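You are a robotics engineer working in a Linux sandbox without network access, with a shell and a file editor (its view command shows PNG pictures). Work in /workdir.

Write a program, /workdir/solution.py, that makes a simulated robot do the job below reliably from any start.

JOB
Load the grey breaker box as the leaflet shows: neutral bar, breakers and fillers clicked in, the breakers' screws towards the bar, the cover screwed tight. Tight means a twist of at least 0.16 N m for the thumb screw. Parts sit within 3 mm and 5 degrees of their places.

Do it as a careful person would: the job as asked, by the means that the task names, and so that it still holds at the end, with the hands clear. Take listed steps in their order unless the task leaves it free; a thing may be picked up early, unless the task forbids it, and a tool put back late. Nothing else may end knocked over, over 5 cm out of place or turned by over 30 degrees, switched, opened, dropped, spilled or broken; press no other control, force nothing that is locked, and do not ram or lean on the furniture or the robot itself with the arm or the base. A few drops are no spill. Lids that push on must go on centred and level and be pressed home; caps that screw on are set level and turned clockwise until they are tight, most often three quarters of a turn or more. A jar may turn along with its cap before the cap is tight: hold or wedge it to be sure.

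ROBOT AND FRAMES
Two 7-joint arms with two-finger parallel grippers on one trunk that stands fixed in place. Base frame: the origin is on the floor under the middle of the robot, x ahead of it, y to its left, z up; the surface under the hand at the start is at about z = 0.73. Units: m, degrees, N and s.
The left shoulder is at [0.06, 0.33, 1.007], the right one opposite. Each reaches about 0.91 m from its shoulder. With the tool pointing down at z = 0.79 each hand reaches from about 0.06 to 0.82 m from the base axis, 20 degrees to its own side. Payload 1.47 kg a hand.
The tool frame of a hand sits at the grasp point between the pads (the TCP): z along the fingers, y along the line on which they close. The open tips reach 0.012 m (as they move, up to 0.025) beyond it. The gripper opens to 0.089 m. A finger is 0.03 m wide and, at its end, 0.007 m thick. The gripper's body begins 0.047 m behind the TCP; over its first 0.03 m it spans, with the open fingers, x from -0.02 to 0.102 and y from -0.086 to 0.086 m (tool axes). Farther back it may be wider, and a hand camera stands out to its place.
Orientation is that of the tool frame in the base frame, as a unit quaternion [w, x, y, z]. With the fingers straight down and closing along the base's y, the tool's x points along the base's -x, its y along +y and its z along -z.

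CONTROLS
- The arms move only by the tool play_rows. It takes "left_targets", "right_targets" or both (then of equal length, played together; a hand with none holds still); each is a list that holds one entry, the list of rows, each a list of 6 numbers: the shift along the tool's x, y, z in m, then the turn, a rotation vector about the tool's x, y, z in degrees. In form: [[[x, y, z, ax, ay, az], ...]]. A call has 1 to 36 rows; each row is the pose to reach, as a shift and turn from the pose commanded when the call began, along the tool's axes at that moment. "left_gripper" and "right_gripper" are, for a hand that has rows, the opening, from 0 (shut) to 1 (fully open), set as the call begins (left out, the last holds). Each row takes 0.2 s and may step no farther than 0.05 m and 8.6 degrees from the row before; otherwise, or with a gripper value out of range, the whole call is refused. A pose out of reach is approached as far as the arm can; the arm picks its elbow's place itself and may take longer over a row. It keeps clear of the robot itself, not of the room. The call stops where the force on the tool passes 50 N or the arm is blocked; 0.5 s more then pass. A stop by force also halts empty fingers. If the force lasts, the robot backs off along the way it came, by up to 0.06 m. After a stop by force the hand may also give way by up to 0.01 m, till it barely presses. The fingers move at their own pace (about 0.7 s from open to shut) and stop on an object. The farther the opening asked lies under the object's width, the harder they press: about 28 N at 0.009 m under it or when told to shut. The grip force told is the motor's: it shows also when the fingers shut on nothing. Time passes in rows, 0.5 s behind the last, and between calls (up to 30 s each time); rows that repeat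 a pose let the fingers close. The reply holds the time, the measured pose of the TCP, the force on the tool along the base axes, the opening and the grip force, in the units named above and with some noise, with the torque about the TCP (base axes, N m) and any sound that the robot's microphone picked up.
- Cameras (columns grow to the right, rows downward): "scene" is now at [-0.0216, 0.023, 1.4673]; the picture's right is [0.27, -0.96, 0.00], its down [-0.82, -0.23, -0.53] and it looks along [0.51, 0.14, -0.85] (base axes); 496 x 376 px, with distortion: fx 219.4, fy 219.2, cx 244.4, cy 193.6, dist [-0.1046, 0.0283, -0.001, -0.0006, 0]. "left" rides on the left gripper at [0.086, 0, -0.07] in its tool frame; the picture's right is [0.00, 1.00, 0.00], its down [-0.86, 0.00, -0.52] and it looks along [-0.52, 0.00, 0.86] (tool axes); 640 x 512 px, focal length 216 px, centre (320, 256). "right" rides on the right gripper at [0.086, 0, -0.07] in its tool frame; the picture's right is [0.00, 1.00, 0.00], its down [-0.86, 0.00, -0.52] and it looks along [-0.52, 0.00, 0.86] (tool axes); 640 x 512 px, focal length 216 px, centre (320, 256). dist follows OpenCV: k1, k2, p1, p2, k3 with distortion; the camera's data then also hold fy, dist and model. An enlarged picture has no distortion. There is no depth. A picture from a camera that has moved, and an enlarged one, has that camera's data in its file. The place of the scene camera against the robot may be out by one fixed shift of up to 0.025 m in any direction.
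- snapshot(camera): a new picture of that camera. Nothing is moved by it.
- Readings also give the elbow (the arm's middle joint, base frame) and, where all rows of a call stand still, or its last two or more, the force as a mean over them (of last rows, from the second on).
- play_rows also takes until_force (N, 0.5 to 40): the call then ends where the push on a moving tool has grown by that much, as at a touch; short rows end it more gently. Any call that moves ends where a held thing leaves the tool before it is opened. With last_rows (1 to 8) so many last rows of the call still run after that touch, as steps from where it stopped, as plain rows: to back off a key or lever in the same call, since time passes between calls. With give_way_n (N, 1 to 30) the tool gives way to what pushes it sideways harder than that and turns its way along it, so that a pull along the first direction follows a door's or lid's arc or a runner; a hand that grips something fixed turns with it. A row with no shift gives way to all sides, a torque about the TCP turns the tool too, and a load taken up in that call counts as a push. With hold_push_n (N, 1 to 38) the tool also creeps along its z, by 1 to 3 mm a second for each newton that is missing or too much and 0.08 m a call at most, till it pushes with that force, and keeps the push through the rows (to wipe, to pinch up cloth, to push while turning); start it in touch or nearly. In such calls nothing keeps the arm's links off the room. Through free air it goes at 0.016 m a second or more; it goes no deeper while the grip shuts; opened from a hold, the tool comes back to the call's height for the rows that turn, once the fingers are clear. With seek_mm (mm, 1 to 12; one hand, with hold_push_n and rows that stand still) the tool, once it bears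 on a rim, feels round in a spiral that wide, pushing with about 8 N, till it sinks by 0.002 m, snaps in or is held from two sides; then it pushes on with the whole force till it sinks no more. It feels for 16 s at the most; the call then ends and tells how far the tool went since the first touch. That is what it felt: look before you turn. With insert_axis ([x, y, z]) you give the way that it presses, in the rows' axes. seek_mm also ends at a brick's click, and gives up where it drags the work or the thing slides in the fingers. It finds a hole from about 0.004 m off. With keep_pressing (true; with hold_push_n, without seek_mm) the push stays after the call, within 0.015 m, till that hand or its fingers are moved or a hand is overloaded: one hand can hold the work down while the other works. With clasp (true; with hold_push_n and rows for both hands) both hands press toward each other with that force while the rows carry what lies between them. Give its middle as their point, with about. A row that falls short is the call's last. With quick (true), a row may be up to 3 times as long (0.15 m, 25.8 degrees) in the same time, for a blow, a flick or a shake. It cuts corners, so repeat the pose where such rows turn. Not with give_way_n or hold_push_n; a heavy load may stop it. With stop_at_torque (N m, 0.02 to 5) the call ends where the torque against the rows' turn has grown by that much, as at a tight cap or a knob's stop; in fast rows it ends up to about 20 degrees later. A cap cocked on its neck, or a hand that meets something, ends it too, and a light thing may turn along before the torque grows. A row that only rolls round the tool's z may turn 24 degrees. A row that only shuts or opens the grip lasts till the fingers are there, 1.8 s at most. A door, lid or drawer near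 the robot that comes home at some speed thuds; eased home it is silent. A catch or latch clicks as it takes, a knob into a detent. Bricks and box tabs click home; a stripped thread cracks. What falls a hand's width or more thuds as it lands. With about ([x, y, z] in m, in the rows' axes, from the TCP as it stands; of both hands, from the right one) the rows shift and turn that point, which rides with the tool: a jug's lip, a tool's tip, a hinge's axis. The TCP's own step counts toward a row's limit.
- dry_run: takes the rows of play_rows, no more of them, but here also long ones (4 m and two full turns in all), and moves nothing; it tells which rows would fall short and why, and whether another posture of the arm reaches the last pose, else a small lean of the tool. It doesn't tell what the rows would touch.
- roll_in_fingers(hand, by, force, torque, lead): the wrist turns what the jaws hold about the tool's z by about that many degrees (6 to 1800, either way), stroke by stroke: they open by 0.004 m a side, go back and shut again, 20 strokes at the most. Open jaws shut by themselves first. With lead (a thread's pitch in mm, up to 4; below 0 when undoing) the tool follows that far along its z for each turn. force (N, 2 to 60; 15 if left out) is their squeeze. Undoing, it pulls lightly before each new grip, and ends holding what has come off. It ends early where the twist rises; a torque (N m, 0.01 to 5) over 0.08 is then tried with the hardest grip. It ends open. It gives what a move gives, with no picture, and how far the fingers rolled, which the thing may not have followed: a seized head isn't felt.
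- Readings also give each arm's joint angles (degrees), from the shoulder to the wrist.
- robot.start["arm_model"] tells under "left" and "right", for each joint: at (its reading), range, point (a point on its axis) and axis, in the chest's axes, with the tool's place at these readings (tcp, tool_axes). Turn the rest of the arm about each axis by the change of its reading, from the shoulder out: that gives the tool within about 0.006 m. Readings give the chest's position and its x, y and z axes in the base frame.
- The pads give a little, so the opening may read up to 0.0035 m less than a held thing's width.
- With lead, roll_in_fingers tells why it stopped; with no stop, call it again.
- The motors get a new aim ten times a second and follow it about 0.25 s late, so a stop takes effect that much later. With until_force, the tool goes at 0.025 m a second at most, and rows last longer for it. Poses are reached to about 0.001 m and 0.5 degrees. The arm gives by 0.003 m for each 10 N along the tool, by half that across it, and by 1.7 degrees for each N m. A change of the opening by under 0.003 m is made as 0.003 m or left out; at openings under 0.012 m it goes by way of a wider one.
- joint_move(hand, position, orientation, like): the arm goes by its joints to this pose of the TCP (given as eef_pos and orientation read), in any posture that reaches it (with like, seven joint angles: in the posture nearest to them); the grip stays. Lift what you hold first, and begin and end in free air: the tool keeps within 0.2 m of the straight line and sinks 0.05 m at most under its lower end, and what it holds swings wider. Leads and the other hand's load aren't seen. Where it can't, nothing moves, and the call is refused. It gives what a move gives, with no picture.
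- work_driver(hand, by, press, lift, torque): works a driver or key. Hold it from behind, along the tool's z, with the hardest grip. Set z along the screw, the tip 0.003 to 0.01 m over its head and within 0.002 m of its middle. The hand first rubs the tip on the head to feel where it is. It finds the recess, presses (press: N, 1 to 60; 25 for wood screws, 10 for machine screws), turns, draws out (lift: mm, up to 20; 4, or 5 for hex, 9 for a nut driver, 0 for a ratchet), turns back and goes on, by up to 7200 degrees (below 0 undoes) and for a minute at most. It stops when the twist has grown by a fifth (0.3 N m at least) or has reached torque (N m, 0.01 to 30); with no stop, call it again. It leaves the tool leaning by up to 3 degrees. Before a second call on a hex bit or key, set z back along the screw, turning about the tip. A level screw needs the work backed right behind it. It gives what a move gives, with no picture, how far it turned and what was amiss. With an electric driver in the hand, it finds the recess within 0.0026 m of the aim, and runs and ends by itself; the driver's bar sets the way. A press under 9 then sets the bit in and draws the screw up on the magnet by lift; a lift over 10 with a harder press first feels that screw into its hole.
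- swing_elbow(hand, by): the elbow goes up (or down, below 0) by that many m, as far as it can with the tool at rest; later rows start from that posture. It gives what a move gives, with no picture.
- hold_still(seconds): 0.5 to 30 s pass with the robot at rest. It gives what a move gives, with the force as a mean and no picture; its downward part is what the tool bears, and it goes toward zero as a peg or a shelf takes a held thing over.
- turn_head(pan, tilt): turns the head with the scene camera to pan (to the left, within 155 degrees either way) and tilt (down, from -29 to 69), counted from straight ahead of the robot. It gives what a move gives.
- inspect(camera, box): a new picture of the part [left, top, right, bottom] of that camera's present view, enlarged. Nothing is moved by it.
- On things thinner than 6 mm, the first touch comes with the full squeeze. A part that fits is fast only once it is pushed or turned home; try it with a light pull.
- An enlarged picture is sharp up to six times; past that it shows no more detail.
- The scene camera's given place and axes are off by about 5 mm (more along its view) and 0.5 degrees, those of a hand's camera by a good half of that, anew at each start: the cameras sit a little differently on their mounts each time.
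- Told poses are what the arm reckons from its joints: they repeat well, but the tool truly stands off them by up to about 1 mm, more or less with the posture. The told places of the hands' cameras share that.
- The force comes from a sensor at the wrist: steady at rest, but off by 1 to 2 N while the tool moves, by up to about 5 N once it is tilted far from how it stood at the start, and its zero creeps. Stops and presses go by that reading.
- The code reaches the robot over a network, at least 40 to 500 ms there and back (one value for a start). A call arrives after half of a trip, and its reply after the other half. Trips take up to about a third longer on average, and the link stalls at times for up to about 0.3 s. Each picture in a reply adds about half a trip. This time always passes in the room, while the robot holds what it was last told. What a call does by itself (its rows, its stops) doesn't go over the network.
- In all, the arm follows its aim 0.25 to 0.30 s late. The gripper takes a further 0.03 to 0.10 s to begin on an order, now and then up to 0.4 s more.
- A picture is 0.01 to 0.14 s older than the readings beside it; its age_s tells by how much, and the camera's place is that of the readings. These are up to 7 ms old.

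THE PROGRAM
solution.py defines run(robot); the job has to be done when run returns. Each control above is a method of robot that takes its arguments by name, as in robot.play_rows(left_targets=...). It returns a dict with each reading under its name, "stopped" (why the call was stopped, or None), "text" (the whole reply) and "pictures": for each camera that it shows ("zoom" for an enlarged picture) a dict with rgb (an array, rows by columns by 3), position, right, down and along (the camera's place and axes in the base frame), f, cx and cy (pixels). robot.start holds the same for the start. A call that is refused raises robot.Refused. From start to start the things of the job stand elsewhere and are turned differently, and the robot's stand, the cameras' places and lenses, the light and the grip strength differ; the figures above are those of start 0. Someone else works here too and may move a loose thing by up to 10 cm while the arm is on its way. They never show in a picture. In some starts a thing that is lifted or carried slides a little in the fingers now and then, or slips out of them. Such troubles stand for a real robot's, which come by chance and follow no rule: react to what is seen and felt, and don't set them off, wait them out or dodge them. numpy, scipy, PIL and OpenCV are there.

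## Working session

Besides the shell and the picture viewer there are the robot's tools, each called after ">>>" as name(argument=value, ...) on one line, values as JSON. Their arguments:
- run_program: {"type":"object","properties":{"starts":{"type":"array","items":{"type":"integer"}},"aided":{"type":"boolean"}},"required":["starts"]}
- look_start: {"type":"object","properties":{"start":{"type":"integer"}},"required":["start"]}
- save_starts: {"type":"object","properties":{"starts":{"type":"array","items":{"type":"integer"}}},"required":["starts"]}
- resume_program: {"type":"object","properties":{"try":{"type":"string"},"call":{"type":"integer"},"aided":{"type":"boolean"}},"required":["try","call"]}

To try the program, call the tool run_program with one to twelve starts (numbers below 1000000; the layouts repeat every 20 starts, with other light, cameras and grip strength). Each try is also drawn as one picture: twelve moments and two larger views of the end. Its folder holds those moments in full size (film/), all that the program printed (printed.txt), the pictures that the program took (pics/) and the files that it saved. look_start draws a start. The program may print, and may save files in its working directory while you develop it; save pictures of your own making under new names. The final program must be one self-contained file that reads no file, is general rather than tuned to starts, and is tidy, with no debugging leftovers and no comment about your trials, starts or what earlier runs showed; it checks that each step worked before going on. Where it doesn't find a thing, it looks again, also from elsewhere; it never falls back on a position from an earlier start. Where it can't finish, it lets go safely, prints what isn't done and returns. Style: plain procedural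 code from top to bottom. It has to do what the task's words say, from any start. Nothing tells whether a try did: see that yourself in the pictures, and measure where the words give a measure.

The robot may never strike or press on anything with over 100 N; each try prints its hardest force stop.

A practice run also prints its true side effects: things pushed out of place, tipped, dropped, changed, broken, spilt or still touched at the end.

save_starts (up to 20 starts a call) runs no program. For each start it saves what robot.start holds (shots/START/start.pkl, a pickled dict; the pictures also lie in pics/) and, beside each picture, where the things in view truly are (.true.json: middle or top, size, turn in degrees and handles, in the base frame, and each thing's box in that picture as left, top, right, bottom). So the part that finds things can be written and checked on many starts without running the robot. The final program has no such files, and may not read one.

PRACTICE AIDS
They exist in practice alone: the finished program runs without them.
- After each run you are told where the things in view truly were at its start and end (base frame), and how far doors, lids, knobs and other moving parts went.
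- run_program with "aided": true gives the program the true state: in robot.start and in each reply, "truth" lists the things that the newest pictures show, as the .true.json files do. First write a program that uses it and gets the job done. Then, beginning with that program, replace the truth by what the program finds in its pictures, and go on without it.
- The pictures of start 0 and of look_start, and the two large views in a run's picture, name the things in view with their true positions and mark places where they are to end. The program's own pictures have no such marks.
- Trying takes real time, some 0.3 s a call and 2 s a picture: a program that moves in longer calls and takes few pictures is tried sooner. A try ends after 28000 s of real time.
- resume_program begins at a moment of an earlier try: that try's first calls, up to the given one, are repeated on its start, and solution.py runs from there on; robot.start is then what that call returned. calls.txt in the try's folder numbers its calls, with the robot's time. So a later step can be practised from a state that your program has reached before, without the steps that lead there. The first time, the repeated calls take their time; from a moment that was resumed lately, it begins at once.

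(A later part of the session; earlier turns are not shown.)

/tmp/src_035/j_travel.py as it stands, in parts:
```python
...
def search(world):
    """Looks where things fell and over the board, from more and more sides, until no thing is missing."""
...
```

```bash
cd /workdir && cat src/g_finding.py; sed -n 1,200p src/b_shapes.py | grep -n "BOARD\|COVER\|HOLDER\|SLOT\|RACK" | head -40
```

```text
# ---------------------------------------------------------------- finding the things

def sampled(view, image, points):
    """The image's values where a grid of points shows in the view, and whether it shows there."""
    spots, depth = pixels(view, points)
    values = cv2.remap(image, np.clip(spots, -9, 9999).astype(np.float32), None, cv2.INTER_LINEAR)
    return values, in_picture(view, spots, depth, 1)


def backdrop(view, scene):
    """For each pixel the index of the known thing that it shows (the hands come last) and its colour."""
    rows, columns = view["rgb"].shape[:2]
    grid = np.stack(np.meshgrid(np.arange(1.5, columns, 4), np.arange(1.5, rows, 4)), -1)
    rays = np.dstack([(grid - view["centre"]) / view["f"], np.ones(grid.shape[:2])]).reshape(-1, 3)
    things, _, colours, _ = first_hits(scene + view["hands"], view["camera"][:3, 3],
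                                       unit(rays) @ view["camera"][:3, :3].T)
    return [np.kron(found.reshape(grid.shape[:2]), np.ones((4, 4), int)) for found in (things, colours)]


def grown(mask, size):
    return cv2.dilate(mask.astype(np.uint8), np.ones((size, size), np.uint8)) > 0


def find_large(kind, views, fittings=()):
    """Looks over the whole table for the housing, with its fittings, or the cover. Gives the pose and its match."""
    form, cell = SHAPES[kind], 0.004
    foot, level, half = {"housing": (BOARD_Z, 0.012, (0.140, 0.050)),
                         "cover": (BOARD_Z + 0.014, COVER_TOP * MM, (0.160, 0.085))}[kind]
    corner = np.array([0.0, -0.6])
    xs, ys = np.meshgrid(*(low + np.arange(0, 1.3, cell) for low in corner))
    points = np.dstack([xs, ys, np.full(xs.shape, foot + level)])
    total, weight = np.zeros(points.shape), np.full(xs.shape, 1e-9)
    for view in views:
        clear = ~grown(backdrop(view, [])[0] >= 0, 9)
        features = colour_features(cv2.blur(view["rgb"], (3, 3)).astype(np.float32))
        values, shows = sampled(view, np.dstack([features - np.median(features[clear], 0), clear]), points)
        sight = view["camera"][:3, 3] - points
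        share = shows * (values[..., 3] > 0.99) * unit(sight)[..., 2] ** 14
        total += values[..., :3] * share[..., None]
        weight += share
    overhead = (total / weight[..., None] * CHROMA_WEIGHT).astype(np.float32)
    counts = np.round(np.divide(half, cell)).astype(int)
    xs, ys = np.meshgrid(*(np.arange(-count, count + 1) * cell for count in counts))
    rays = unit(np.c_[xs.ravel(), ys.ravel(), np.full(xs.size, level - 5.0)])
    colours = first_hits([(form, np.eye(4)), *fittings], np.array([0.0, 0.0, 5.0]), rays)[2]
    pattern = COLOUR_TABLE[colours] * CHROMA_WEIGHT
    pattern = cv2.blur(pattern.reshape(*xs.shape, 3).astype(np.float32), (2, 2))
    guesses = []
    for yaw in range(0, 360, 3):
        warp = cv2.getRotationMatrix2D((len(overhead) / 2, len(overhead) / 2), yaw, 1.0)
        scores = cv2.matchTemplate(cv2.warpAffine(overhead, warp, overhead.shape[:2]), pattern, cv2.TM_CCOEFF_NORMED)
        _, score, _, spot = cv2.minMaxLoc(np.where(np.abs(scores) < 0.999, scores, 0))
        place = corner + cell * (cv2.invertAffineTransform(warp) @ np.r_[spot + counts, 1.0])
        guesses.append((score, shift(*place, foot) @ turn("z", yaw)))
    best = max(guesses, key=lambda guess: guess[0])[1]
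    flipped = best @ shift(y=2 * SLOT_Y * MM) @ turn("z", 180)
    pose, match = max((fit(form, pose, views, [], ABOUT_RESTING, (14, 9, 6, 4), fittings)
                       for pose in (best, flipped)), key=lambda found: found[1])
    return shift(*pose[:2, 3], foot) @ turn("z", heading(pose)), match


CLASSES = ("black", "white", "red", "blue", "green", "any")
MAIN_CLASS = {"green": "green", "red": "red", "blue": "blue", "bar": "white", "screw": "black", "filler": "black"}
VOXEL = 0.004
VOXEL_CORNER = np.array([-0.30, -0.32, -0.010])
VOXEL_COUNTS = (276, 116, 26)
VOXELS_OFF_TABLE = 13
VOXELS_AT_LEAFLET = 15
RESTING_TURNS = {"breaker": [("x", 0), ("y", 90), ("y", -90), ("x", 90), ("x", -90), ("x", 130), ("x", -130)],
                 "bar": [("x", 0), ("x", 90), ("x", 180)], "screw": [("x", 55), ("x", 90), ("x", 180)],
                 "filler": [("x", 0), ("x", 180), ("x", 131), ("y", 108)]}


def ramp(values, low, high):
    return np.clip((values - low) / (high - low), 0, 1)


def likeness(view, scene):
    """How much each pixel looks like each class, and (last) whether it is clear of known things.

    The scene begins with the board, whose colour is the measure for the others.
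    """
    things, colours = backdrop(view, scene)
    features = colour_features(cv2.blur(view["rgb"], (2, 2)).astype(np.float32))
    bare = colours == COLOUR_INDEX["board"]
    if bare.mean() < 0.03:
        return np.zeros((*bare.shape, 7), np.float32)
    light, red, blue = np.moveaxis(features + COLOURS["board"] - np.median(features[bare], 0), 2, 0)
    vivid = [ramp(red + blue, 0.2, 0.45) * ramp(red, 0.3, 0.5), ramp(blue - red, 0.2, 0.5) * ramp(blue, 0.05, 0.25),
             ramp(-red - blue, 0.3, 0.55) * ramp(-red, 0.05, 0.2)]
    plain = (1 - np.max(vivid, 0)) * np.maximum(ramp(red - blue, 0.42, 0.28), ramp(light, 3.9, 3.6))
    maps = [plain * ramp(light, 5.1, 4.9), plain * ramp(light, 5.3, 5.6), *vivid]
    maps += [np.minimum(sum(maps), 1), np.ones(light.shape)]
    return (np.dstack(maps) * ~grown(things > 0, 5)[..., None]).astype(np.float32)


def voxel_points(indices):
    return VOXEL_CORNER + VOXEL * np.asarray(indices)


def vote(views, scene):
    """For each voxel over the board, the share of the views in which it looks like each class."""
    points = carry(scene[0][1], voxel_points(np.moveaxis(np.indices(VOXEL_COUNTS), 0, -1)))
    points = points.reshape(VOXEL_COUNTS[0], -1, 3).astype(np.float32)
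    total = np.zeros((*points.shape[:2], 7), np.float32)
    for view in views:
        values, shows = sampled(view, likeness(view, scene), points)
        nearness = 0.06 / (((points - view["camera"][:3, 3].astype(np.float32)) ** 2).sum(2) + 0.02)
        total += values * (shows * nearness)[..., None]
    return np.moveaxis(total[..., :6] / (total[..., 6:] + 0.15), 2, 0).reshape(6, *VOXEL_COUNTS).copy()


def depth_in(form, points):
    """How far the points lie outside each of the shape's solids (below 0: inside)."""
    return (np.tensordot(points, form["planes"][..., :3], (1, 2)) + form["planes"][..., 3]).max(2)


def lying(kind, axis, degrees):
    """The thing, turned about an axis, on the plane z = 0 with its middle over the origin."""
    pose = turn(axis, degrees) @ shift(*-SHAPES[kind]["middle"])
    return shift(z=-carry(pose, SHAPES[kind]["corners"])[:, 2].min()) @ pose


@functools.cache
def resting_poses(kind):
    """The ways in which the thing can rest; the last for a screw is standing in the rack."""
    poses = [lying(kind, *lie) for lie in RESTING_TURNS.get(kind, RESTING_TURNS["breaker"])]
    return poses + [shift(z=RACK_TIP * MM)] if kind == "screw" else poses


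@functools.cache
def stencil(kind):
    """Points in and round the thing, the class to read at each and its weight in the score."""
    form = SHAPES[kind]
    points = form["middle"] + np.random.default_rng(0).uniform(-1.2, 1.2, (60000, 3)) * form["radius"]
    depths = depth_in(form, points)
    colours, depths = form["colours"][depths.argmin(1)], depths.min(1)
    groups = [(points[(depths < -MM) & (colours == COLOUR_INDEX[name])][:70], CLASSES.index(name), 0.5)
              for name in {MAIN_CLASS[kind], "white" if kind == "bar" else "black"}]
    groups += [(points[depths < -MM][:100], 5, 1.5 - 0.5 * len(groups)),
               (points[(depths > 3 * MM) & (depths < 8 * MM)][:160], 5, -1.0)]
    return (np.vstack([spots for spots, _, _ in groups]),
            np.concatenate([np.full(len(spots), index) for spots, index, _ in groups]),
            np.concatenate([np.full(len(spots), weight / len(spots)) for spots, _, weight in groups]))


def best_lies(kind, votes, voxel):
    """The scores and poses (board frame) of the best lie near a voxel, for each way of resting."""
    points, classes, weights = stencil(kind)
    reach = int(SHAPES[kind]["radius"] / VOXEL * 0.7) + 2
    offsets = np.array([(x, y, 0) for x in range(-reach, reach + 1) for y in range(-reach, reach + 1)])
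    strides = np.array(votes.strides) // votes.itemsize
    lies = []
    for resting in resting_poses(kind):
        poses = [shift(*voxel_points(voxel)[:2]) @ turn("z", yaw) @ resting for yaw in range(0, 360, 10)]
        cells = np.round((np.array([carry(pose, points) for pose in poses]) - VOXEL_CORNER) / VOXEL).astype(int)
        above = cells[0, :, 2] >= 3
        balanced = np.where(weights < 0, weights * above / above[weights < 0].mean(), weights)
        flat = cells @ strides[1:] + classes * strides[0]
        scores = votes.take(flat[:, None] + (offsets @ strides[1:])[:, None], mode="clip") @ balanced
        yaw, offset = np.unravel_index(scores.argmax(), scores.shape)
        lies.append((scores.max(), shift(*VOXEL * offsets[offset]) @ poses[yaw]))
    return sorted(lies, key=lambda lie: -lie[0])


def peaks(heat, count):
    found = []
    for _ in range(count):
        found.append(np.unravel_index(heat.argmax(), heat.shape))
        x, y, _ = found[-1]
        heat[max(x - 8, 0):x + 9, max(y - 8, 0):y + 9] = 0
    return found


def fit_resting(kind, poses, views, scene):
    """The best fit from these resting poses; a leaning one where that is clearly better.

    A screw or a filler may seem to fit when it is sunk in another thing or nearly hidden; that counts for less.
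    """
    def fitted(start, *options):
        pose, match = fit(SHAPES[kind], start, views, scene, *options)
        if MAIN_CLASS[kind] == "black" and match > 0.3:
            seen = max(len(outline(SHAPES[kind], pose, view, scene)[0]) for view in views)
            match *= min(seen / 35, 1) * (clearance(SHAPES[kind], pose, scene)[0] > -0.004)
        return pose, match

    pose, match = max((fitted(pose, RESTING) for pose in poses), key=lambda found: found[1], default=(None, 0.0))
    if match > (0.6 if kind == "bar" else 0.8) or match < 0.15:
        return pose, match
    play = stiffness((30, 30, 30), (0.02 if kind == "bar" else 30, 30, 30), pose[:3, :3])
    leant, better = fitted(pose, play, (9, 7, 5, 4, 3, 2, 1.5))
    return (leant, better) if better > match + 0.08 and apart(leant, pose)[1] > 3 else (pose, match)


def nearest_views(views, spot, count=6):
    showing = [view for view in views if in_picture(view, *pixels(view, spot))]
    return sorted(showing, key=lambda view: np.linalg.norm(view["camera"][:3, 3] - spot))[:count]


def fit_guess(kind, lies, views, scene, thorough):
    """Fits a thing to the views, beginning with the likeliest of its lies. Gives the pose and its match."""
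    form = SHAPES[kind]
    least = max(lies[0][0] - (0.4 if kind == "bar" else 0.15), 0.3)
    poses = [scene[0][1] @ pose for score, pose in lies[:3] if score > least]
    if not poses or clearance(form, poses[0], scene[1:])[0] < -0.008:
        return None, 0.0
    spot = carry(poses[0], form["middle"])
    if kind == "bar":
        poses = [pose @ shift(x=along) for pose in poses for along in (-0.01, 0.0, 0.01)]
    if thorough and lies[0][0] > 0.55:
        return fit_resting(kind, poses + all_lies(kind, spot, scene), nearest_views(views, spot), scene)
    return fit_resting(kind, poses, nearest_views(views, spot, len(views)), scene)


def find_loose(wanted, views, scene):
    """Looks for things of the wanted kinds beside those of the scene. Gives (kind, pose) for each one found.

    Shadows resemble the black things, so poor matches for them are only taken in a second round, the best first.
    """
    votes, wanted, scene, found = vote(views, scene), list(wanted), list(scene), []
    for second, kind in itertools.product((False, True), MAIN_CLASS):
        if kind not in wanted:
            continue
        form, black = SHAPES[kind], MAIN_CLASS[kind] == "black"
        heat = votes[CLASSES.index(MAIN_CLASS[kind])] * votes[5] ** 3
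        heat = gaussian_filter(heat, 1.2) - gaussian_filter(heat, (6, 6, 1.2))
        heat[:, :VOXELS_OFF_TABLE] = heat[:, -VOXELS_AT_LEAFLET:] = 0
        guesses = sorted((best_lies(kind, votes, voxel) for voxel in peaks(heat, wanted.count(kind) + 6)),
                         key=lambda lies: -lies[0][0])
        fits = (fit_guess(kind, lies, views, scene, second and black) for lies in guesses if kind in wanted)
        for pose, match in sorted(fits, key=lambda pair: -pair[1]) if second else fits:
            if (kind in wanted and match > (0.6 if black and not second else 0.4)
                    and clearance(form, pose, scene[1:])[0] > -0.012):
                wanted.remove(kind)
                found.append((kind, pose))
                scene.append((form, pose))
                erase(votes, form, inverse(scene[0][1]) @ pose)
    return found


def all_lies(kind, spot, scene):
    """The poses in which a screw or a filler can lie round about a spot, on whatever is there."""
    rays = unit(np.array([(0, 0, -1), (0.008, 0, -1), (-0.008, 0, -1), (0, 0.008, -1), (0, -0.008, -1)]))
    above = spot + (0, 0, 1)
    places = above + rays * np.minimum(first_hits(scene, above, rays)[3], above[2] - TABLE_Z)[:, None]
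    poses = [shift(*place) @ turn("z", yaw) @ lying(kind, *lie)
             for place in places for lie in RESTING_TURNS[kind] for yaw in range(0, 360, 24)]
    return [pose for pose, gap in zip(poses, clearance(SHAPES[kind], poses, scene)) if gap > -0.006]


def find_on_cover(kind, face, views, scene):
    """Looks for a black thing at the darkest spot over the cover's face. Gives its pose and match."""
    xs, ys = np.meshgrid(np.arange(-0.165, 0.166, 0.003), np.arange(-0.09, 0.091, 0.003))
    points, total = carry(face, np.dstack([xs, ys, np.full(xs.shape, 0.008)])), 0.0
    for view in views:
        pale = ~grown(~np.isin(backdrop(view, scene)[1], (COLOUR_INDEX["grey"], COLOUR_INDEX["white"])), 5)
        light = colour_features(view["rgb"].astype(np.float32))[..., 0]
        dark = pale & (light < np.median(light[pale] if pale.any() else light) - 0.5)
        values, shows = sampled(view, np.dstack([dark, pale]).astype(np.float32), points)
        total += values * shows[..., None]
    heat = gaussian_filter(total[..., 0] / (total[..., 1] + 1), 2)
    spot = points[np.unravel_index(heat.argmax(), heat.shape)]
    if heat.max() < 0.4:
        return face, 0.0
    return fit_resting(kind, all_lies(kind, spot, scene), nearest_views(views, spot), scene)


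def erase(votes, form, pose):
    """Takes the votes out that a thing found explains."""
    low = np.round((carry(pose, form["middle"]) - VOXEL_CORNER) / VOXEL).astype(int) - 17
    cells = np.clip(np.indices((35, 35, 35)).reshape(3, -1).T + low, 0, np.array(VOXEL_COUNTS) - 1)
    inside = depth_in(form, carry(inverse(pose), voxel_points(cells))).min(1) < 4 * MM
    votes[(slice(None), *cells[inside].T)] = 0


def brightness(kind, pose, points, view, scene):
    """The log brightness at points (mm) of a thing; nan where something other than its small features hides them."""
    points, origin = carry(pose, np.multiply(points, MM)), view["camera"][:3, 3]
    colours, shows = sampled(view, view["rgb"], points)
    sight = (points - origin).reshape(-1, 3)
    things, solids, _, distance = first_hits([(SHAPES[kind], pose)] + scene + view["hands"], origin, unit(sight))
    free = (distance > np.linalg.norm(sight, axis=1)) | ((things == 0) & (solids >= (1 if kind == "bar" else 2)))
    return np.where(shows & free.reshape(shows.shape), np.log(colours.max(2) + 6.0), np.nan)


def telltale(kind, pose, view, scene):
    """How much the view speaks for the thing being this way round, by its screws and its toggle."""
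    if kind == "bar":
        along = np.arange(-46.4, 46.3, 0.725)
        light = brightness(kind, pose, [[(x, y, 17.3) for x in along] for y in (-2, 0, 2)], view, scene)
        light = light[np.isfinite(light).mean(1) > 0.6]
        if not len(light):
            return 0.0
        wave = np.nan_to_num(light - np.nanmean(light, 1, keepdims=True)) * np.exp(2j * np.pi * along / 11.6)
        return 10 * abs(wave.mean()) - 0.2
    poles = (-PITCH / 2, PITCH / 2) if kind == "green" else (0.0,)
    pairs = [((x + aside, -30, 47), (x + aside, 30, 47)) for x in poles for aside in (-2, 2)]
    pairs += [((x + aside, -7.5, 69), (x + aside, 7.5, 69)) for x in poles for aside in (-5, 5)]
    light = brightness(kind, pose, pairs, view, scene)
    return np.nan_to_num(np.clip(light[:, 0] - light[:, 1], -0.7, 0.7)).mean()


def right_way_round(kind, pose, views, scene, margin):
    """The pose, or its look-alike half a turn on where the views speak for that by more than margin."""
    if kind == "bar":
        other = pose @ shift(z=0.016) @ turn("x", 180)
    elif kind in BREAKERS:
        other = pose @ turn("z", 180)
    else:
        return pose
    gain = sum(telltale(kind, other, view, scene) - telltale(kind, pose, view, scene) for view in views)
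    return other if gain > margin else pose
16:SLOT_Y = 15.2
17:SLOT_Z = 12.5
18:HOLDER_Y = -52.2
19:HOLDER_Z = 30.0
21:COVER_TOP = 9.0
22:COVER_SEAT = shift(z=0.056)
23:BOARD = (-175, 685), (-255, 105), (-12, 0)
24:RACK = (614.5, 5)
25:RACK_TIP = 7.0
100:    rails = [(span(132), span(2.8, SLOT_Y + side * 40.6), (4, 20)) for side in (-1, 1)]
101:    tray = span(128), span(38.5, SLOT_Y), (4, 11.6)
102:    holder = span(59), span(9, HOLDER_Y), (4, HOLDER_Z)
103:    clips = [(span(10.5, end * 45), span(1.7, HOLDER_Y + side * 7.3), (HOLDER_Z, 36))
108:    solids += [block(span(1, k * PITCH), span(38.5, SLOT_Y), (11.6, 17), "tray") for k in range(-5, 6)]
112:    inside = span(131), span(43, SLOT_Y), (4, 20)
118:    z = (0, COVER_TOP)
119:    window = span(23, SLOT_Y)
122:    handles = [(span(5.6, end * 149), span(25), (COVER_TOP, 29)) for end in (-1, 1)]
123:    solids = [block(x, y, (COVER_TOP - 0.7, COVER_TOP), "grey") for x, y, _ in plate]
127:    solids += [block(span(100), span(20, -45), (COVER_TOP, COVER_TOP + 0.1), "white")]
128:    solids += [drum(x, y, 3.5, (COVER_TOP, COVER_TOP + 0.05), "hole") for x, y in HOLES]
154:    x, y, z = rack = span(40, RACK[0]), span(40, RACK[1]), (0, 20)
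156:    bars = [box for band in between_holes for box in ((band + RACK[0], y, z), (x, band + RACK[1], z))]
157:    solids = [block(*BOARD, "board")] + [block(*box, "wood") for box in rests + [rack]]
168:GROUND = plain_shape(BOARD, ((-330, 845), (-268, 330), (-60, -12)))
```

```bash
cd /workdir && cat > /tmp/s1.py <<'E'
import pickle,re,glob,numpy as np
for d in sorted(glob.glob('runs/030_start*')+glob.glob('runs/027_start*')):
    V,marks,final=pickle.load(open(d+'/log.pkl','rb'))
    B=final['board']; L=open(d+'/debug.txt').read().split('\n')
    inv=np.linalg.inv(B)
    n=0;jm=0;ex=[]
    for l in L:
        m=re.search(r'#(\d+) (\w+) ([lr]) \[([-\d.]+), ([-\d.]+), ([-\d.]+)\].* w([\d.]+) q(\[.*?\])',l)
        if not m: continue
        p=np.array([float(m[i]) for i in (4,5,6)])/1000; w=float(m[7])
        if abs(p[0]-.33)<.01 and abs(abs(p[1])-.5)<.01: ex.append((int(m[1]),m[2],m[3],w))
    loc=[(inv@np.r_[.33,s*.5,.74,1])[:2].round(2).tolist() for s in (1,-1)]
    print(d[5:],B[:2,3].round(2),round(np.degrees(np.arctan2(B[1,0],B[0,0]))),'park in board frame',loc,'meet',(inv@np.r_[final['meeting'],1])[:2].round(2),len(ex))
E
python /tmp/s1.py; python - <<'E'
import pickle,re,glob
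# loaded visits of the parking place
for d in sorted(glob.glob('/workdir/runs/030_start*')):
    L=open(d+'/debug.txt').read().split('\n'); held={}; out=[]; ctx=''; drys=[]
    for l in L:
        m=re.search(r'plan (\w+) (\w+)',l)
        if m: held={m[2]:m[1]} if m[2] in('left','right') else {}
        if 'LOWER_INTO' in l or '!!!!' in l: held={}
        m=re.search(r'^\s*[\d.]+ ([A-Z_]+)',l)
        if m: ctx=m[1]; drys=[]
        if ' dry ' in l: drys.append(re.sub(r'.*\(row \d+: ','',l)[:22])
        m=re.search(r'#(\d+) (\w+) ([lr]) \[([-\d.]+), ([-\d.]+), ([-\d.]+)\].* w([\d.]+) q(\[.*?\])',l)
        if m and abs(float(m[4])-330)<10 and abs(abs(float(m[5]))-500)<10:
            h={'l':'left','r':'right'}[m[3]]
            if h in held: out.append((m[1],m[2],held[h],ctx,drys[-1:] ))
    print(d[-7:],out)
E
```

```text
027_start60 [0.51 0.35] -91 park in board frame [[-0.15, -0.18], [0.85, -0.16]] meet [ 0.33 -0.14] 50
027_start61 [0.58 0.41] -93 park in board frame [[-0.08, -0.25], [0.92, -0.2]] meet [ 0.39 -0.14] 40
027_start62 [0.55 0.38] -89 park in board frame [[-0.12, -0.22], [0.88, -0.23]] meet [ 0.36 -0.14] 47
027_start63 [0.49 0.4 ] -91 park in board frame [[-0.1, -0.16], [0.9, -0.15]] meet [ 0.38 -0.13] 37
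027_start64 [0.5  0.35] -92 park in board frame [[-0.14, -0.18], [0.86, -0.14]] meet [ 0.34 -0.13] 33
027_start65 [0.68 0.39] -90 park in board frame [[-0.11, -0.35], [0.89, -0.35]] meet [ 0.37 -0.2 ] 74
027_start66 [0.55 0.35] -90 park in board frame [[-0.15, -0.22], [0.85, -0.21]] meet [ 0.33 -0.14] 44
027_start67 [0.57 0.39] -93 park in board frame [[-0.1, -0.25], [0.9, -0.19]] meet [ 0.38 -0.14] 34
027_start68 [0.63 0.34] -90 park in board frame [[-0.16, -0.3], [0.84, -0.3]] meet [ 0.32 -0.15] 34
027_start69 [0.55 0.45] -91 park in board frame [[-0.05, -0.22], [0.95, -0.2]] meet [ 0.43 -0.14] 30
030_start70 [0.55 0.38] -89 park in board frame [[-0.13, -0.22], [0.87, -0.24]] meet [ 0.35 -0.14] 35
030_start71 [0.53 0.35] -90 park in board frame [[-0.15, -0.2], [0.85, -0.2]] meet [ 0.33 -0.14] 36
030_start72 [0.64 0.35] -89 park in board frame [[-0.16, -0.31], [0.84, -0.33]] meet [ 0.33 -0.17] 35
030_start73 [0.53 0.29] -90 park in board frame [[-0.21, -0.2], [0.79, -0.2]] meet [ 0.27 -0.14] 71
030_start74 [0.53 0.44] -90 park in board frame [[-0.06, -0.2], [0.94, -0.2]] meet [ 0.42 -0.14] 48
030_start75 [0.48 0.39] -90 park in board frame [[-0.11, -0.15], [0.89, -0.15]] meet [ 0.37 -0.12] 43
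030_start76 [0.6  0.29] -90 park in board frame [[-0.21, -0.27], [0.79, -0.27]] meet [ 0.27 -0.14] 47
030_start77 [0.48 0.3 ] -89 park in board frame [[-0.2, -0.15], [0.8, -0.17]] meet [ 0.28 -0.13] 41
030_start78 [0.6  0.31] -90 park in board frame [[-0.19, -0.27], [0.81, -0.26]] meet [ 0.29 -0.14] 33
030_start79 [0.53 0.29] -90 park in board frame [[-0.21, -0.2], [0.79, -0.2]] meet [ 0.27 -0.14] 38
start70 [('63', 'play', 'bar', 'HAND_OVER', ['the arm would meet the']), ('335', 'play', 'red', 'HAND_OVER', ['joint 7 at its end (1 ']), ('420', 'play', 'blue', 'HAND_OVER', ['joint 7 at its end (1 '])]
start71 [('277', 'play', 'red', 'HAND_OVER', ['joint 7 at its end (1 '])]
start72 [('323', 'play', 'red', 'TAKE', ['joint 7 at its end (1 ']), ('452', 'play', 'blue', 'TAKE', ['joint 7 at its end (1 '])]
start73 []
start74 [('214', 'play', 'red', 'HAND_OVER', []), ('301', 'play', 'red', 'HAND_OVER', ['joint 7 at its end (1 ']), ('391', 'play', 'blue', 'HAND_OVER', ['joint 2, 7 at its end '])]
start75 [('64', 'play', 'bar', 'HAND_OVER', ['the arm would meet the']), ('253', 'play', 'red', 'HAND_OVER', ['joint 2, 7 at its end '])]
start76 [('371', 'play', 'red', 'HAND_OVER', ['joint 7 at its end (1 ']), ('451', 'play', 'blue', 'HAND_OVER', ['joint 7 at its end (1 '])]
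start77 []
start78 []
start79 [('98', 'play', 'green', 'HAND_OVER', ['joint 2, 7 at its end ']), ('149', 'play', 'red', 'TAKE', ['joint 7 at its end (1 ']), ('150', 'join', 'red', 'TAKE', ['joint 7 at its end (1 ']), ('189', 'play', 'blue', 'TAKE', ['joint 7 at its end (1 ']), ('293', 'play', 'red', 'HAND_OVER', ['joint 7 at its end (1 ']), ('331', 'play', 'blue', 'TAKE', ['joint 7 at its end (1 ']), ('403', 'play', 'cover', 'TAKE', ['the arm would meet the'])]
```

```bash
cd /workdir && cat src/c_contours.py src/d_clearance.py; cat dev/x10.py; cat dev/ed.py
```

```text
# ---------------------------------------------------------------- fitting shapes to pictures

CHROMA_WEIGHT = np.array([1.0, 1.6, 1.6])
STEPS = np.arange(-14, 15)


def colour_features(rgb):
    logs = np.log(np.maximum(rgb, 0) + 6.0)
    return np.stack([logs.mean(-1), logs[..., 0] - logs[..., 1], logs[..., 2] - logs[..., 1]], -1)


def pixels(view, points):
    """Columns and rows (array indices) of points of the base frame, and their depths."""
    local = (points - view["camera"][:3, 3]) @ view["camera"][:3, :3]
    depth = np.maximum(local[..., 2], 1e-6)
    return local[..., :2] * (view["f"] / depth)[..., None] + view["centre"], local[..., 2]


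def in_picture(view, spots, depth, margin=3):
    rows, columns = view["rgb"].shape[:2]
    return ((depth > 0.02) & (spots > margin).all(-1)
            & (spots[..., 0] < columns - 1 - margin) & (spots[..., 1] < rows - 1 - margin))


def first_hits(scene, origin, directions):
    """For each ray the index of the thing that it meets first (-1: none), the solid, its colour and how far."""
    nearest = np.full(len(directions), np.inf)
    things, solids = np.full(len(directions), -1), np.zeros(len(directions), int)
    colours = np.full(len(directions), COLOUR_INDEX["wood"])
    for index, (form, pose) in enumerate(scene):
        middle = carry(pose, form["middle"]) - origin
        near = np.flatnonzero(middle @ middle - (directions @ middle) ** 2 < form["radius"] ** 2)
        if not len(near):
            continue
        normals = form["planes"][..., :3].astype(np.float32)
        height = (normals @ carry(inverse(pose), origin) + form["planes"][..., 3]).astype(np.float32)
        slope = np.tensordot((directions[near] @ pose[:3, :3]).astype(np.float32), normals, (1, 2))
        crossing = -height / np.where(slope == 0, 1e-12, slope)
        entries = np.where(slope < 0, crossing, -np.inf)
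        enter = entries.max(2)
        enter[(enter > np.where(slope >= 0, crossing, np.inf).min(2)) | (enter < 0.012)] = np.inf
        closer = enter.min(1) < nearest[near]
        rays, which = near[closer], enter.argmin(1)[closer]
        nearest[rays], things[rays], solids[rays] = enter.min(1)[closer], index, which
        colours[rays] = form["colours"][which]
        if form is SHAPES["bar"]:
            # Bright metal: the faces that do not look up mirror the board.
            upward = normals[which, entries[closer, which].argmax(1)] @ pose[2, :3] > 0.6
            colours[rays[~upward]] = COLOUR_INDEX["board"]
    return things, solids, colours, nearest


def outline(form, pose, view, scene):
    """The points on the thing's edges where the picture must change colour.

    Gives the points and their outward normals in the base frame, the change of colour to be
    expected across each, and the solids that they lie on.
    """
    origin = view["camera"][:3, 3]
    points, tangents, first, second = np.moveaxis(form["samples"], 1, 0)
    sight = carry(inverse(pose), origin) - points
    facing = 1 * ((first * sight).sum(1) > 0) + 1 * ((second * sight).sum(1) > 0)
    edge = facing > 0 if form is SHAPES["bar"] else facing == 1
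    normals = unit(np.cross(sight, tangents))
    seen = np.where(((first * sight).sum(1) > 0) & ((facing == 1) | ((first - second) @ pose[2, :3] > 0)), 1, -1)
    inward = np.where(facing == 1, -(normals * (first + second)).sum(1), seen * (normals * (first - second)).sum(1))
    normals *= -np.sign(inward)[:, None]
    points, normals = carry(pose, points), normals @ pose[:3, :3].T
    chosen = np.flatnonzero(edge & in_picture(view, *pixels(view, points)))
    points, normals, owners = points[chosen], normals[chosen], form["owners"][chosen]
    if not len(chosen):
        return points, normals, normals, owners
    rays = np.vstack([unit(points + side * MM * normals - origin) for side in (-0.3, 0.3, 1.5)])
    hits = first_hits([(form, pose)] + scene + view["hands"], origin, rays)
    things, solids, colours, _ = (np.reshape(found, (3, -1)) for found in hits)
    change = (COLOUR_TABLE[colours[1]] - COLOUR_TABLE[colours[0]]) * CHROMA_WEIGHT
    keep = ((things[0] == 0) & (solids[0] == owners) & (np.linalg.norm(change, axis=1) > 0.45)
            & (colours[1] == colours[2]) & (colours[1] != COLOUR_INDEX["hand"]))
    return points[keep], normals[keep], unit(change[keep]), owners[keep]


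def probe(form, pose, view, scene, reach):
    """Looks across the outline, up to reach either way, for the expected changes of colour."""
    points, normals, change, owners = outline(form, pose, view, scene)
    if not len(points):
        return None
    spots, depth = pixels(view, points)
    step = np.maximum(reach / 11, 0.45 * depth / view["f"])
    across = pixels(view, points + normals * step[:, None])[0] - spots
    along = across[:, ::-1] * (1, -1)
    level = int(np.clip(np.round(np.log2(np.median(np.linalg.norm(across, axis=1)))), 0, 3))
    if level not in view["blurred"]:
        view["blurred"][level] = cv2.GaussianBlur(view["rgb"].astype(np.uint16) * 64, (0, 0), 0.7 * 2 ** level)
    profile = 0.0
    for aside in (-1.5, 0.0, 1.5):
        grid = (spots + aside * along)[:, None] + STEPS[:, None] * across[:, None]
        profile += cv2.remap(view["blurred"][level], grid.astype(np.float32), None, cv2.INTER_LINEAR,
                             borderMode=cv2.BORDER_REPLICATE) / (3 * 64)
    features = colour_features(profile) * CHROMA_WEIGHT
    strength = np.einsum("nkc,nc->nk", features[:, 6:] - features[:, :-6], change)
    slope = np.linalg.norm(profile[:, 4:-2] - profile[:, 2:-4], axis=2)
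    before, middle, after = slope[:, :-2], slope[:, 1:-1], slope[:, 2:]
    peak = (middle > before) & (middle >= after)
    place = STEPS[4:-4] + 0.5 * (before - after) / np.minimum(before - 2 * middle + after, -1e-6)
    sharpness = middle / np.maximum(slope.max(1, keepdims=True), 1e-6)
    return {"points": points, "normals": normals, "owners": owners, "pixel": depth / view["f"],
            "offsets": np.where(peak, place, 0) * step[:, None], "view": view,
            "strengths": np.where(peak, np.clip(strength[:, 1:-1] / 0.35, 0, 1) ** 2 * sharpness, 0)}


def settle(probes, levers, prior, pull, reach):
    """The small step that best lays the outlines on the edges found.

    levers tell how far each outline point moves outward for each unknown. prior is the
    stiffness that holds the step to pull. Gives the step and how well each point is matched.
    """
    offsets = np.vstack([p["offsets"] for p in probes])
    strengths = np.vstack([p["strengths"] for p in probes])
    floor = np.maximum(0.35 * MM, 0.55 * np.concatenate([p["pixel"] for p in probes]))
    step = np.zeros(levers.shape[1])
    for width in reach * np.array([0.7, 0.7, 0.5, 0.5, 0.35, 0.35, 0.25, 0.25]):
        sigma = np.maximum(width, floor)
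        misses = offsets - (levers @ step)[:, None]
        merits = strengths * np.exp(-0.5 * (misses / sigma[:, None]) ** 2)
        best = np.arange(len(merits)), merits.argmax(1)
        weights = merits[best] / (merits[best] + 0.15) / (3 * sigma) ** 2
        step += np.linalg.solve(levers.T @ (levers * weights[:, None]) + prior,
                                levers.T @ (weights * misses[best]) + prior @ (pull - step))
    misses = offsets - (levers @ step)[:, None]
    return step, (np.sqrt(strengths) * np.exp(-0.5 * (misses / (1.6 * floor[:, None])) ** 2)).max(1)


def motion_levers(found, pivot):
    return np.hstack([found["normals"], np.cross(found["points"] - pivot, found["normals"])])


def stiffness(shifts, turns, axes=np.eye(3)):
    """A prior from the play (mm and degrees) that is expected along and about the given axes."""
    blocks = np.kron(np.eye(2), axes)
    return blocks @ np.diag(np.r_[np.multiply(shifts, MM), np.radians(turns)] ** -2.0) @ blocks.T


RESTING = stiffness((30, 30, 0.05), (0.02, 0.02, 30))
ABOUT_RESTING = stiffness((30, 30, 0.7), (0.15, 0.15, 30))


def fit(form, pose, views, scene, prior, reaches=(6, 3, 1.5), fittings=()):
    """Refines a pose. Gives it with the share of the outline that is matched (0 if out of sight).

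    fittings are the (shape, pose) pairs that ride on the thing, in its own frame.
    """
    start, matched = pose, np.zeros(1)
    if form is SHAPES["screw"] and upright(pose):
        prior = prior + stiffness([np.inf] * 3, (np.inf, np.inf, 0.01), pose[:3, :3])
    for reach in np.multiply(reaches, MM):
        parts = [(form, pose)] + [(part, pose @ seat) for part, seat in fittings]
        probes = [found for index, part in enumerate(parts) for view in views
                  if (found := probe(*part, view, parts[:index] + parts[index + 1:] + scene, reach))]
        if sum(len(found["points"]) for found in probes) < 12:
            return start, 0.0
        pivot = carry(pose, form["middle"])
        step, matched = settle(probes, np.vstack([motion_levers(found, pivot) for found in probes]),
                               prior, step_between(pose, start, form["middle"]), reach)
        pose = nudged(pose, step, pivot)
    return pose, float(matched.mean())


def fit_mounts(scene, free, views, reaches=(9, 6, 4, 2.5, 1.5)):
    """Finds how the cameras sit on the hands, together with the poses of the first free things of the scene."""
    start, scene = scene, list(scene)
    mounts = {hand: np.eye(4) for hand in HANDS}
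    prior = block_diag(*[stiffness((6, 6, 12), (0.6, 0.6, 0.6))] * 2, *[RESTING] * free)
    for reach in np.multiply(reaches, MM):
        probes, levers = [], []
        pivots = [carry(pose, form["middle"]) for form, pose in scene[:free]]
        for view in views:
            view["camera"] = camera = view["told"] @ mounts[view["hand"]]
            for index, pivot in enumerate(pivots):
                found = probe(*scene[index], view, scene[:index] + scene[index + 1:], reach)
                if found:
                    lever = np.zeros((len(found["points"]), 2 + free, 6))
                    lever[:, 2 + index] = motion_levers(found, pivot)
                    lever[:, HANDS.index(view["hand"])] = (-motion_levers(found, camera[:3, 3])
                                                           @ np.kron(np.eye(2), camera[:3, :3]))
                    probes.append(found)
                    levers.append(lever.reshape(len(lever), -1))
        pull = [step_between(mounts[hand], np.eye(4), np.zeros(3)) for hand in HANDS]
        pull += [step_between(pose, first, form["middle"]) for (form, pose), (_, first) in zip(scene[:free], start)]
        steps = settle(probes, np.vstack(levers), prior, np.concatenate(pull), reach)[0].reshape(-1, 6)
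        for hand, step in zip(HANDS, steps):
            mounts[hand] = mounts[hand] @ nudged(np.eye(4), step, np.zeros(3))
        for index, pivot in enumerate(pivots):
            scene[index] = scene[index][0], nudged(scene[index][1], steps[2 + index], pivot)
    for view in views:
        view["camera"] = view["told"] @ mounts[view["hand"]]
    return mounts, [pose for _, pose in scene[:free]]


# ---------------------------------------------------------------- keeping clear

def boxes_of(scene):
    """The plain boxes of (shape, pose) pairs: their middles, axes and half sizes."""
    return (np.vstack([carry(pose, form["box middles"]) for form, pose in scene]),
            np.vstack([np.tile(pose[:3, :3], (len(form["box middles"]), 1, 1)) for form, pose in scene]),
            np.vstack([form["box halves"] for form, _ in scene]))


def clearance(form, poses, scene, limit=0.012):
    """For each pose of the shape, its least gap to the scene (below 0: they overlap), up to limit."""
    poses = np.reshape(poses, (-1, 4, 4))
    result = np.full(len(poses), limit)
    if not scene or not len(poses):
        return result
    middles, axes, halves = boxes_of(scene)
    for own_middle, own_half in zip(form["box middles"], form["box halves"]):
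        offsets = middles[None] - (poses[:, :3, :3] @ own_middle + poses[:, :3, 3])[:, None]
        theirs = np.einsum("pbi,bij->pbj", offsets, axes)
        near = (np.abs(theirs) - halves).max(2) < np.linalg.norm(own_half) + limit
        which, box = np.nonzero(near & (result > -0.003)[:, None])
        own = np.einsum("ni,nij->nj", offsets[which, box], poses[which, :3, :3])
        cosines = np.swapaxes(poses[which, :3, :3], 1, 2) @ axes[box]
        sizes, other = np.abs(cosines), halves[box]
        gaps = np.maximum((np.abs(own) - own_half - np.einsum("nij,nj->ni", sizes, other)).max(1),
                          (np.abs(theirs[which, box]) - other - own_half @ sizes).max(1))
        for i, j in np.ndindex(3, 3):
            i1, i2, j1, j2 = (i + 1) % 3, (i + 2) % 3, (j + 1) % 3, (j + 2) % 3
            gap = (np.abs(own[:, i2] * cosines[:, i1, j] - own[:, i1] * cosines[:, i2, j])
                   - own_half[i1] * sizes[:, i2, j] - own_half[i2] * sizes[:, i1, j]
                   - other[:, j1] * sizes[:, i, j2] - other[:, j2] * sizes[:, i, j1])
            sine = np.sqrt(np.maximum(1 - cosines[:, i, j] ** 2, 1e-9))
            gaps = np.where(sine > 0.05, np.maximum(gaps, gap / sine), gaps)
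        np.minimum.at(result, which, gaps)
    return result

# ---- test harness: lets go of things on the way, to try the recovery
_KINDS, _SEED, _RANGE = KINDS_, SEED_, RANGE_
_rng = np.random.default_rng(_SEED); _dropped = []
_lift = lift
def lift(world, thing):
    _lift(world, thing)
    if thing['kind'] in _KINDS and not any(t is thing for t in _dropped) and not in_hole(thing) and all(t['state'] == 'seated' for t in _dropped):
        _dropped.append(thing); hand = thing['state']; T = tool(world, hand)
        if thing['kind'] == 'screw': aim = hole_goals(world, HOLES[_rng.integers(4)])[0][:3, 3]
        else: aim = (world['housing']['pose'] @ slot_seat(_rng.integers(10)))[:3, 3]
        d = aim - T[:3, 3]; d[2] = 0; d = unit(d) * min(_rng.uniform(*_RANGE), np.linalg.norm(d)); d[2] = max(0.9 - T[2, 3], 0)
        move(world, {hand: shift(z=d[2]) @ T}); move(world, {hand: shift(*d) @ T @ turn('y', _rng.uniform(-12, 12))})
        follow(world, {hand: [shift(*unit(d) * (1, 1, 0) * 0.006 * k) @ tool(world, hand) for k in (1, 2, 3)]}, 1, **{hand + '_gripper': 1.0})
        set_fingers(world, {hand: 0.0}); _log('DROPPED', thing['kind'])
        check_hold(world, hand)
_search = search
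def search(world):
    _search(world)
    _log('  FOUND', [(t['kind'], np.round(middle_of(world, t) * 1000).astype(int).tolist(), round(float(np.degrees(np.arccos(np.clip(t['pose'][2, 2], -1, 1)))))) if t['state'] == 'loose' else (t['kind'], t['state']) for t in _dropped[-1:]])
_look2 = look
def look(world, hand, *a):
    v = _look2(world, hand, *a); _V[-1]['truth'] = world['readings'].get('truth'); return v

_handiest = handiest
def handiest(world, kind, goals):
    t = _handiest(world, kind, goals)
    return _dropped[-1] if _dropped and _dropped[-1]['kind'] == kind and _dropped[-1]['state'] == 'loose' and t['state'] == 'loose' else t
ATTEMPTS = 9
import re
def rep(f, old, new):
    p='/workdir/src/'+f; s=open(p).read(); assert s.count(old)==1,(f,s.count(old),old[:60]); open(p,'w').write(s.replace(old,new))
def fn(f, name, new):
    """replace the top-level function name by the text new (may hold several functions)"""
    p='/workdir/src/'+f; s=open(p).read()
    m=re.search(r'^def %s\(.*?(?=^\S|\Z)'%name, s, re.S|re.M)
    start=m.start(); m2=re.compile(r'\n\n\n(?=\S)|\n\Z').search(s,start)
    new=new.strip('\n')
    open(p,'w').write(s[:start]+new+s[m2.start():] if new else s[:start-3]+s[m2.start():])
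```

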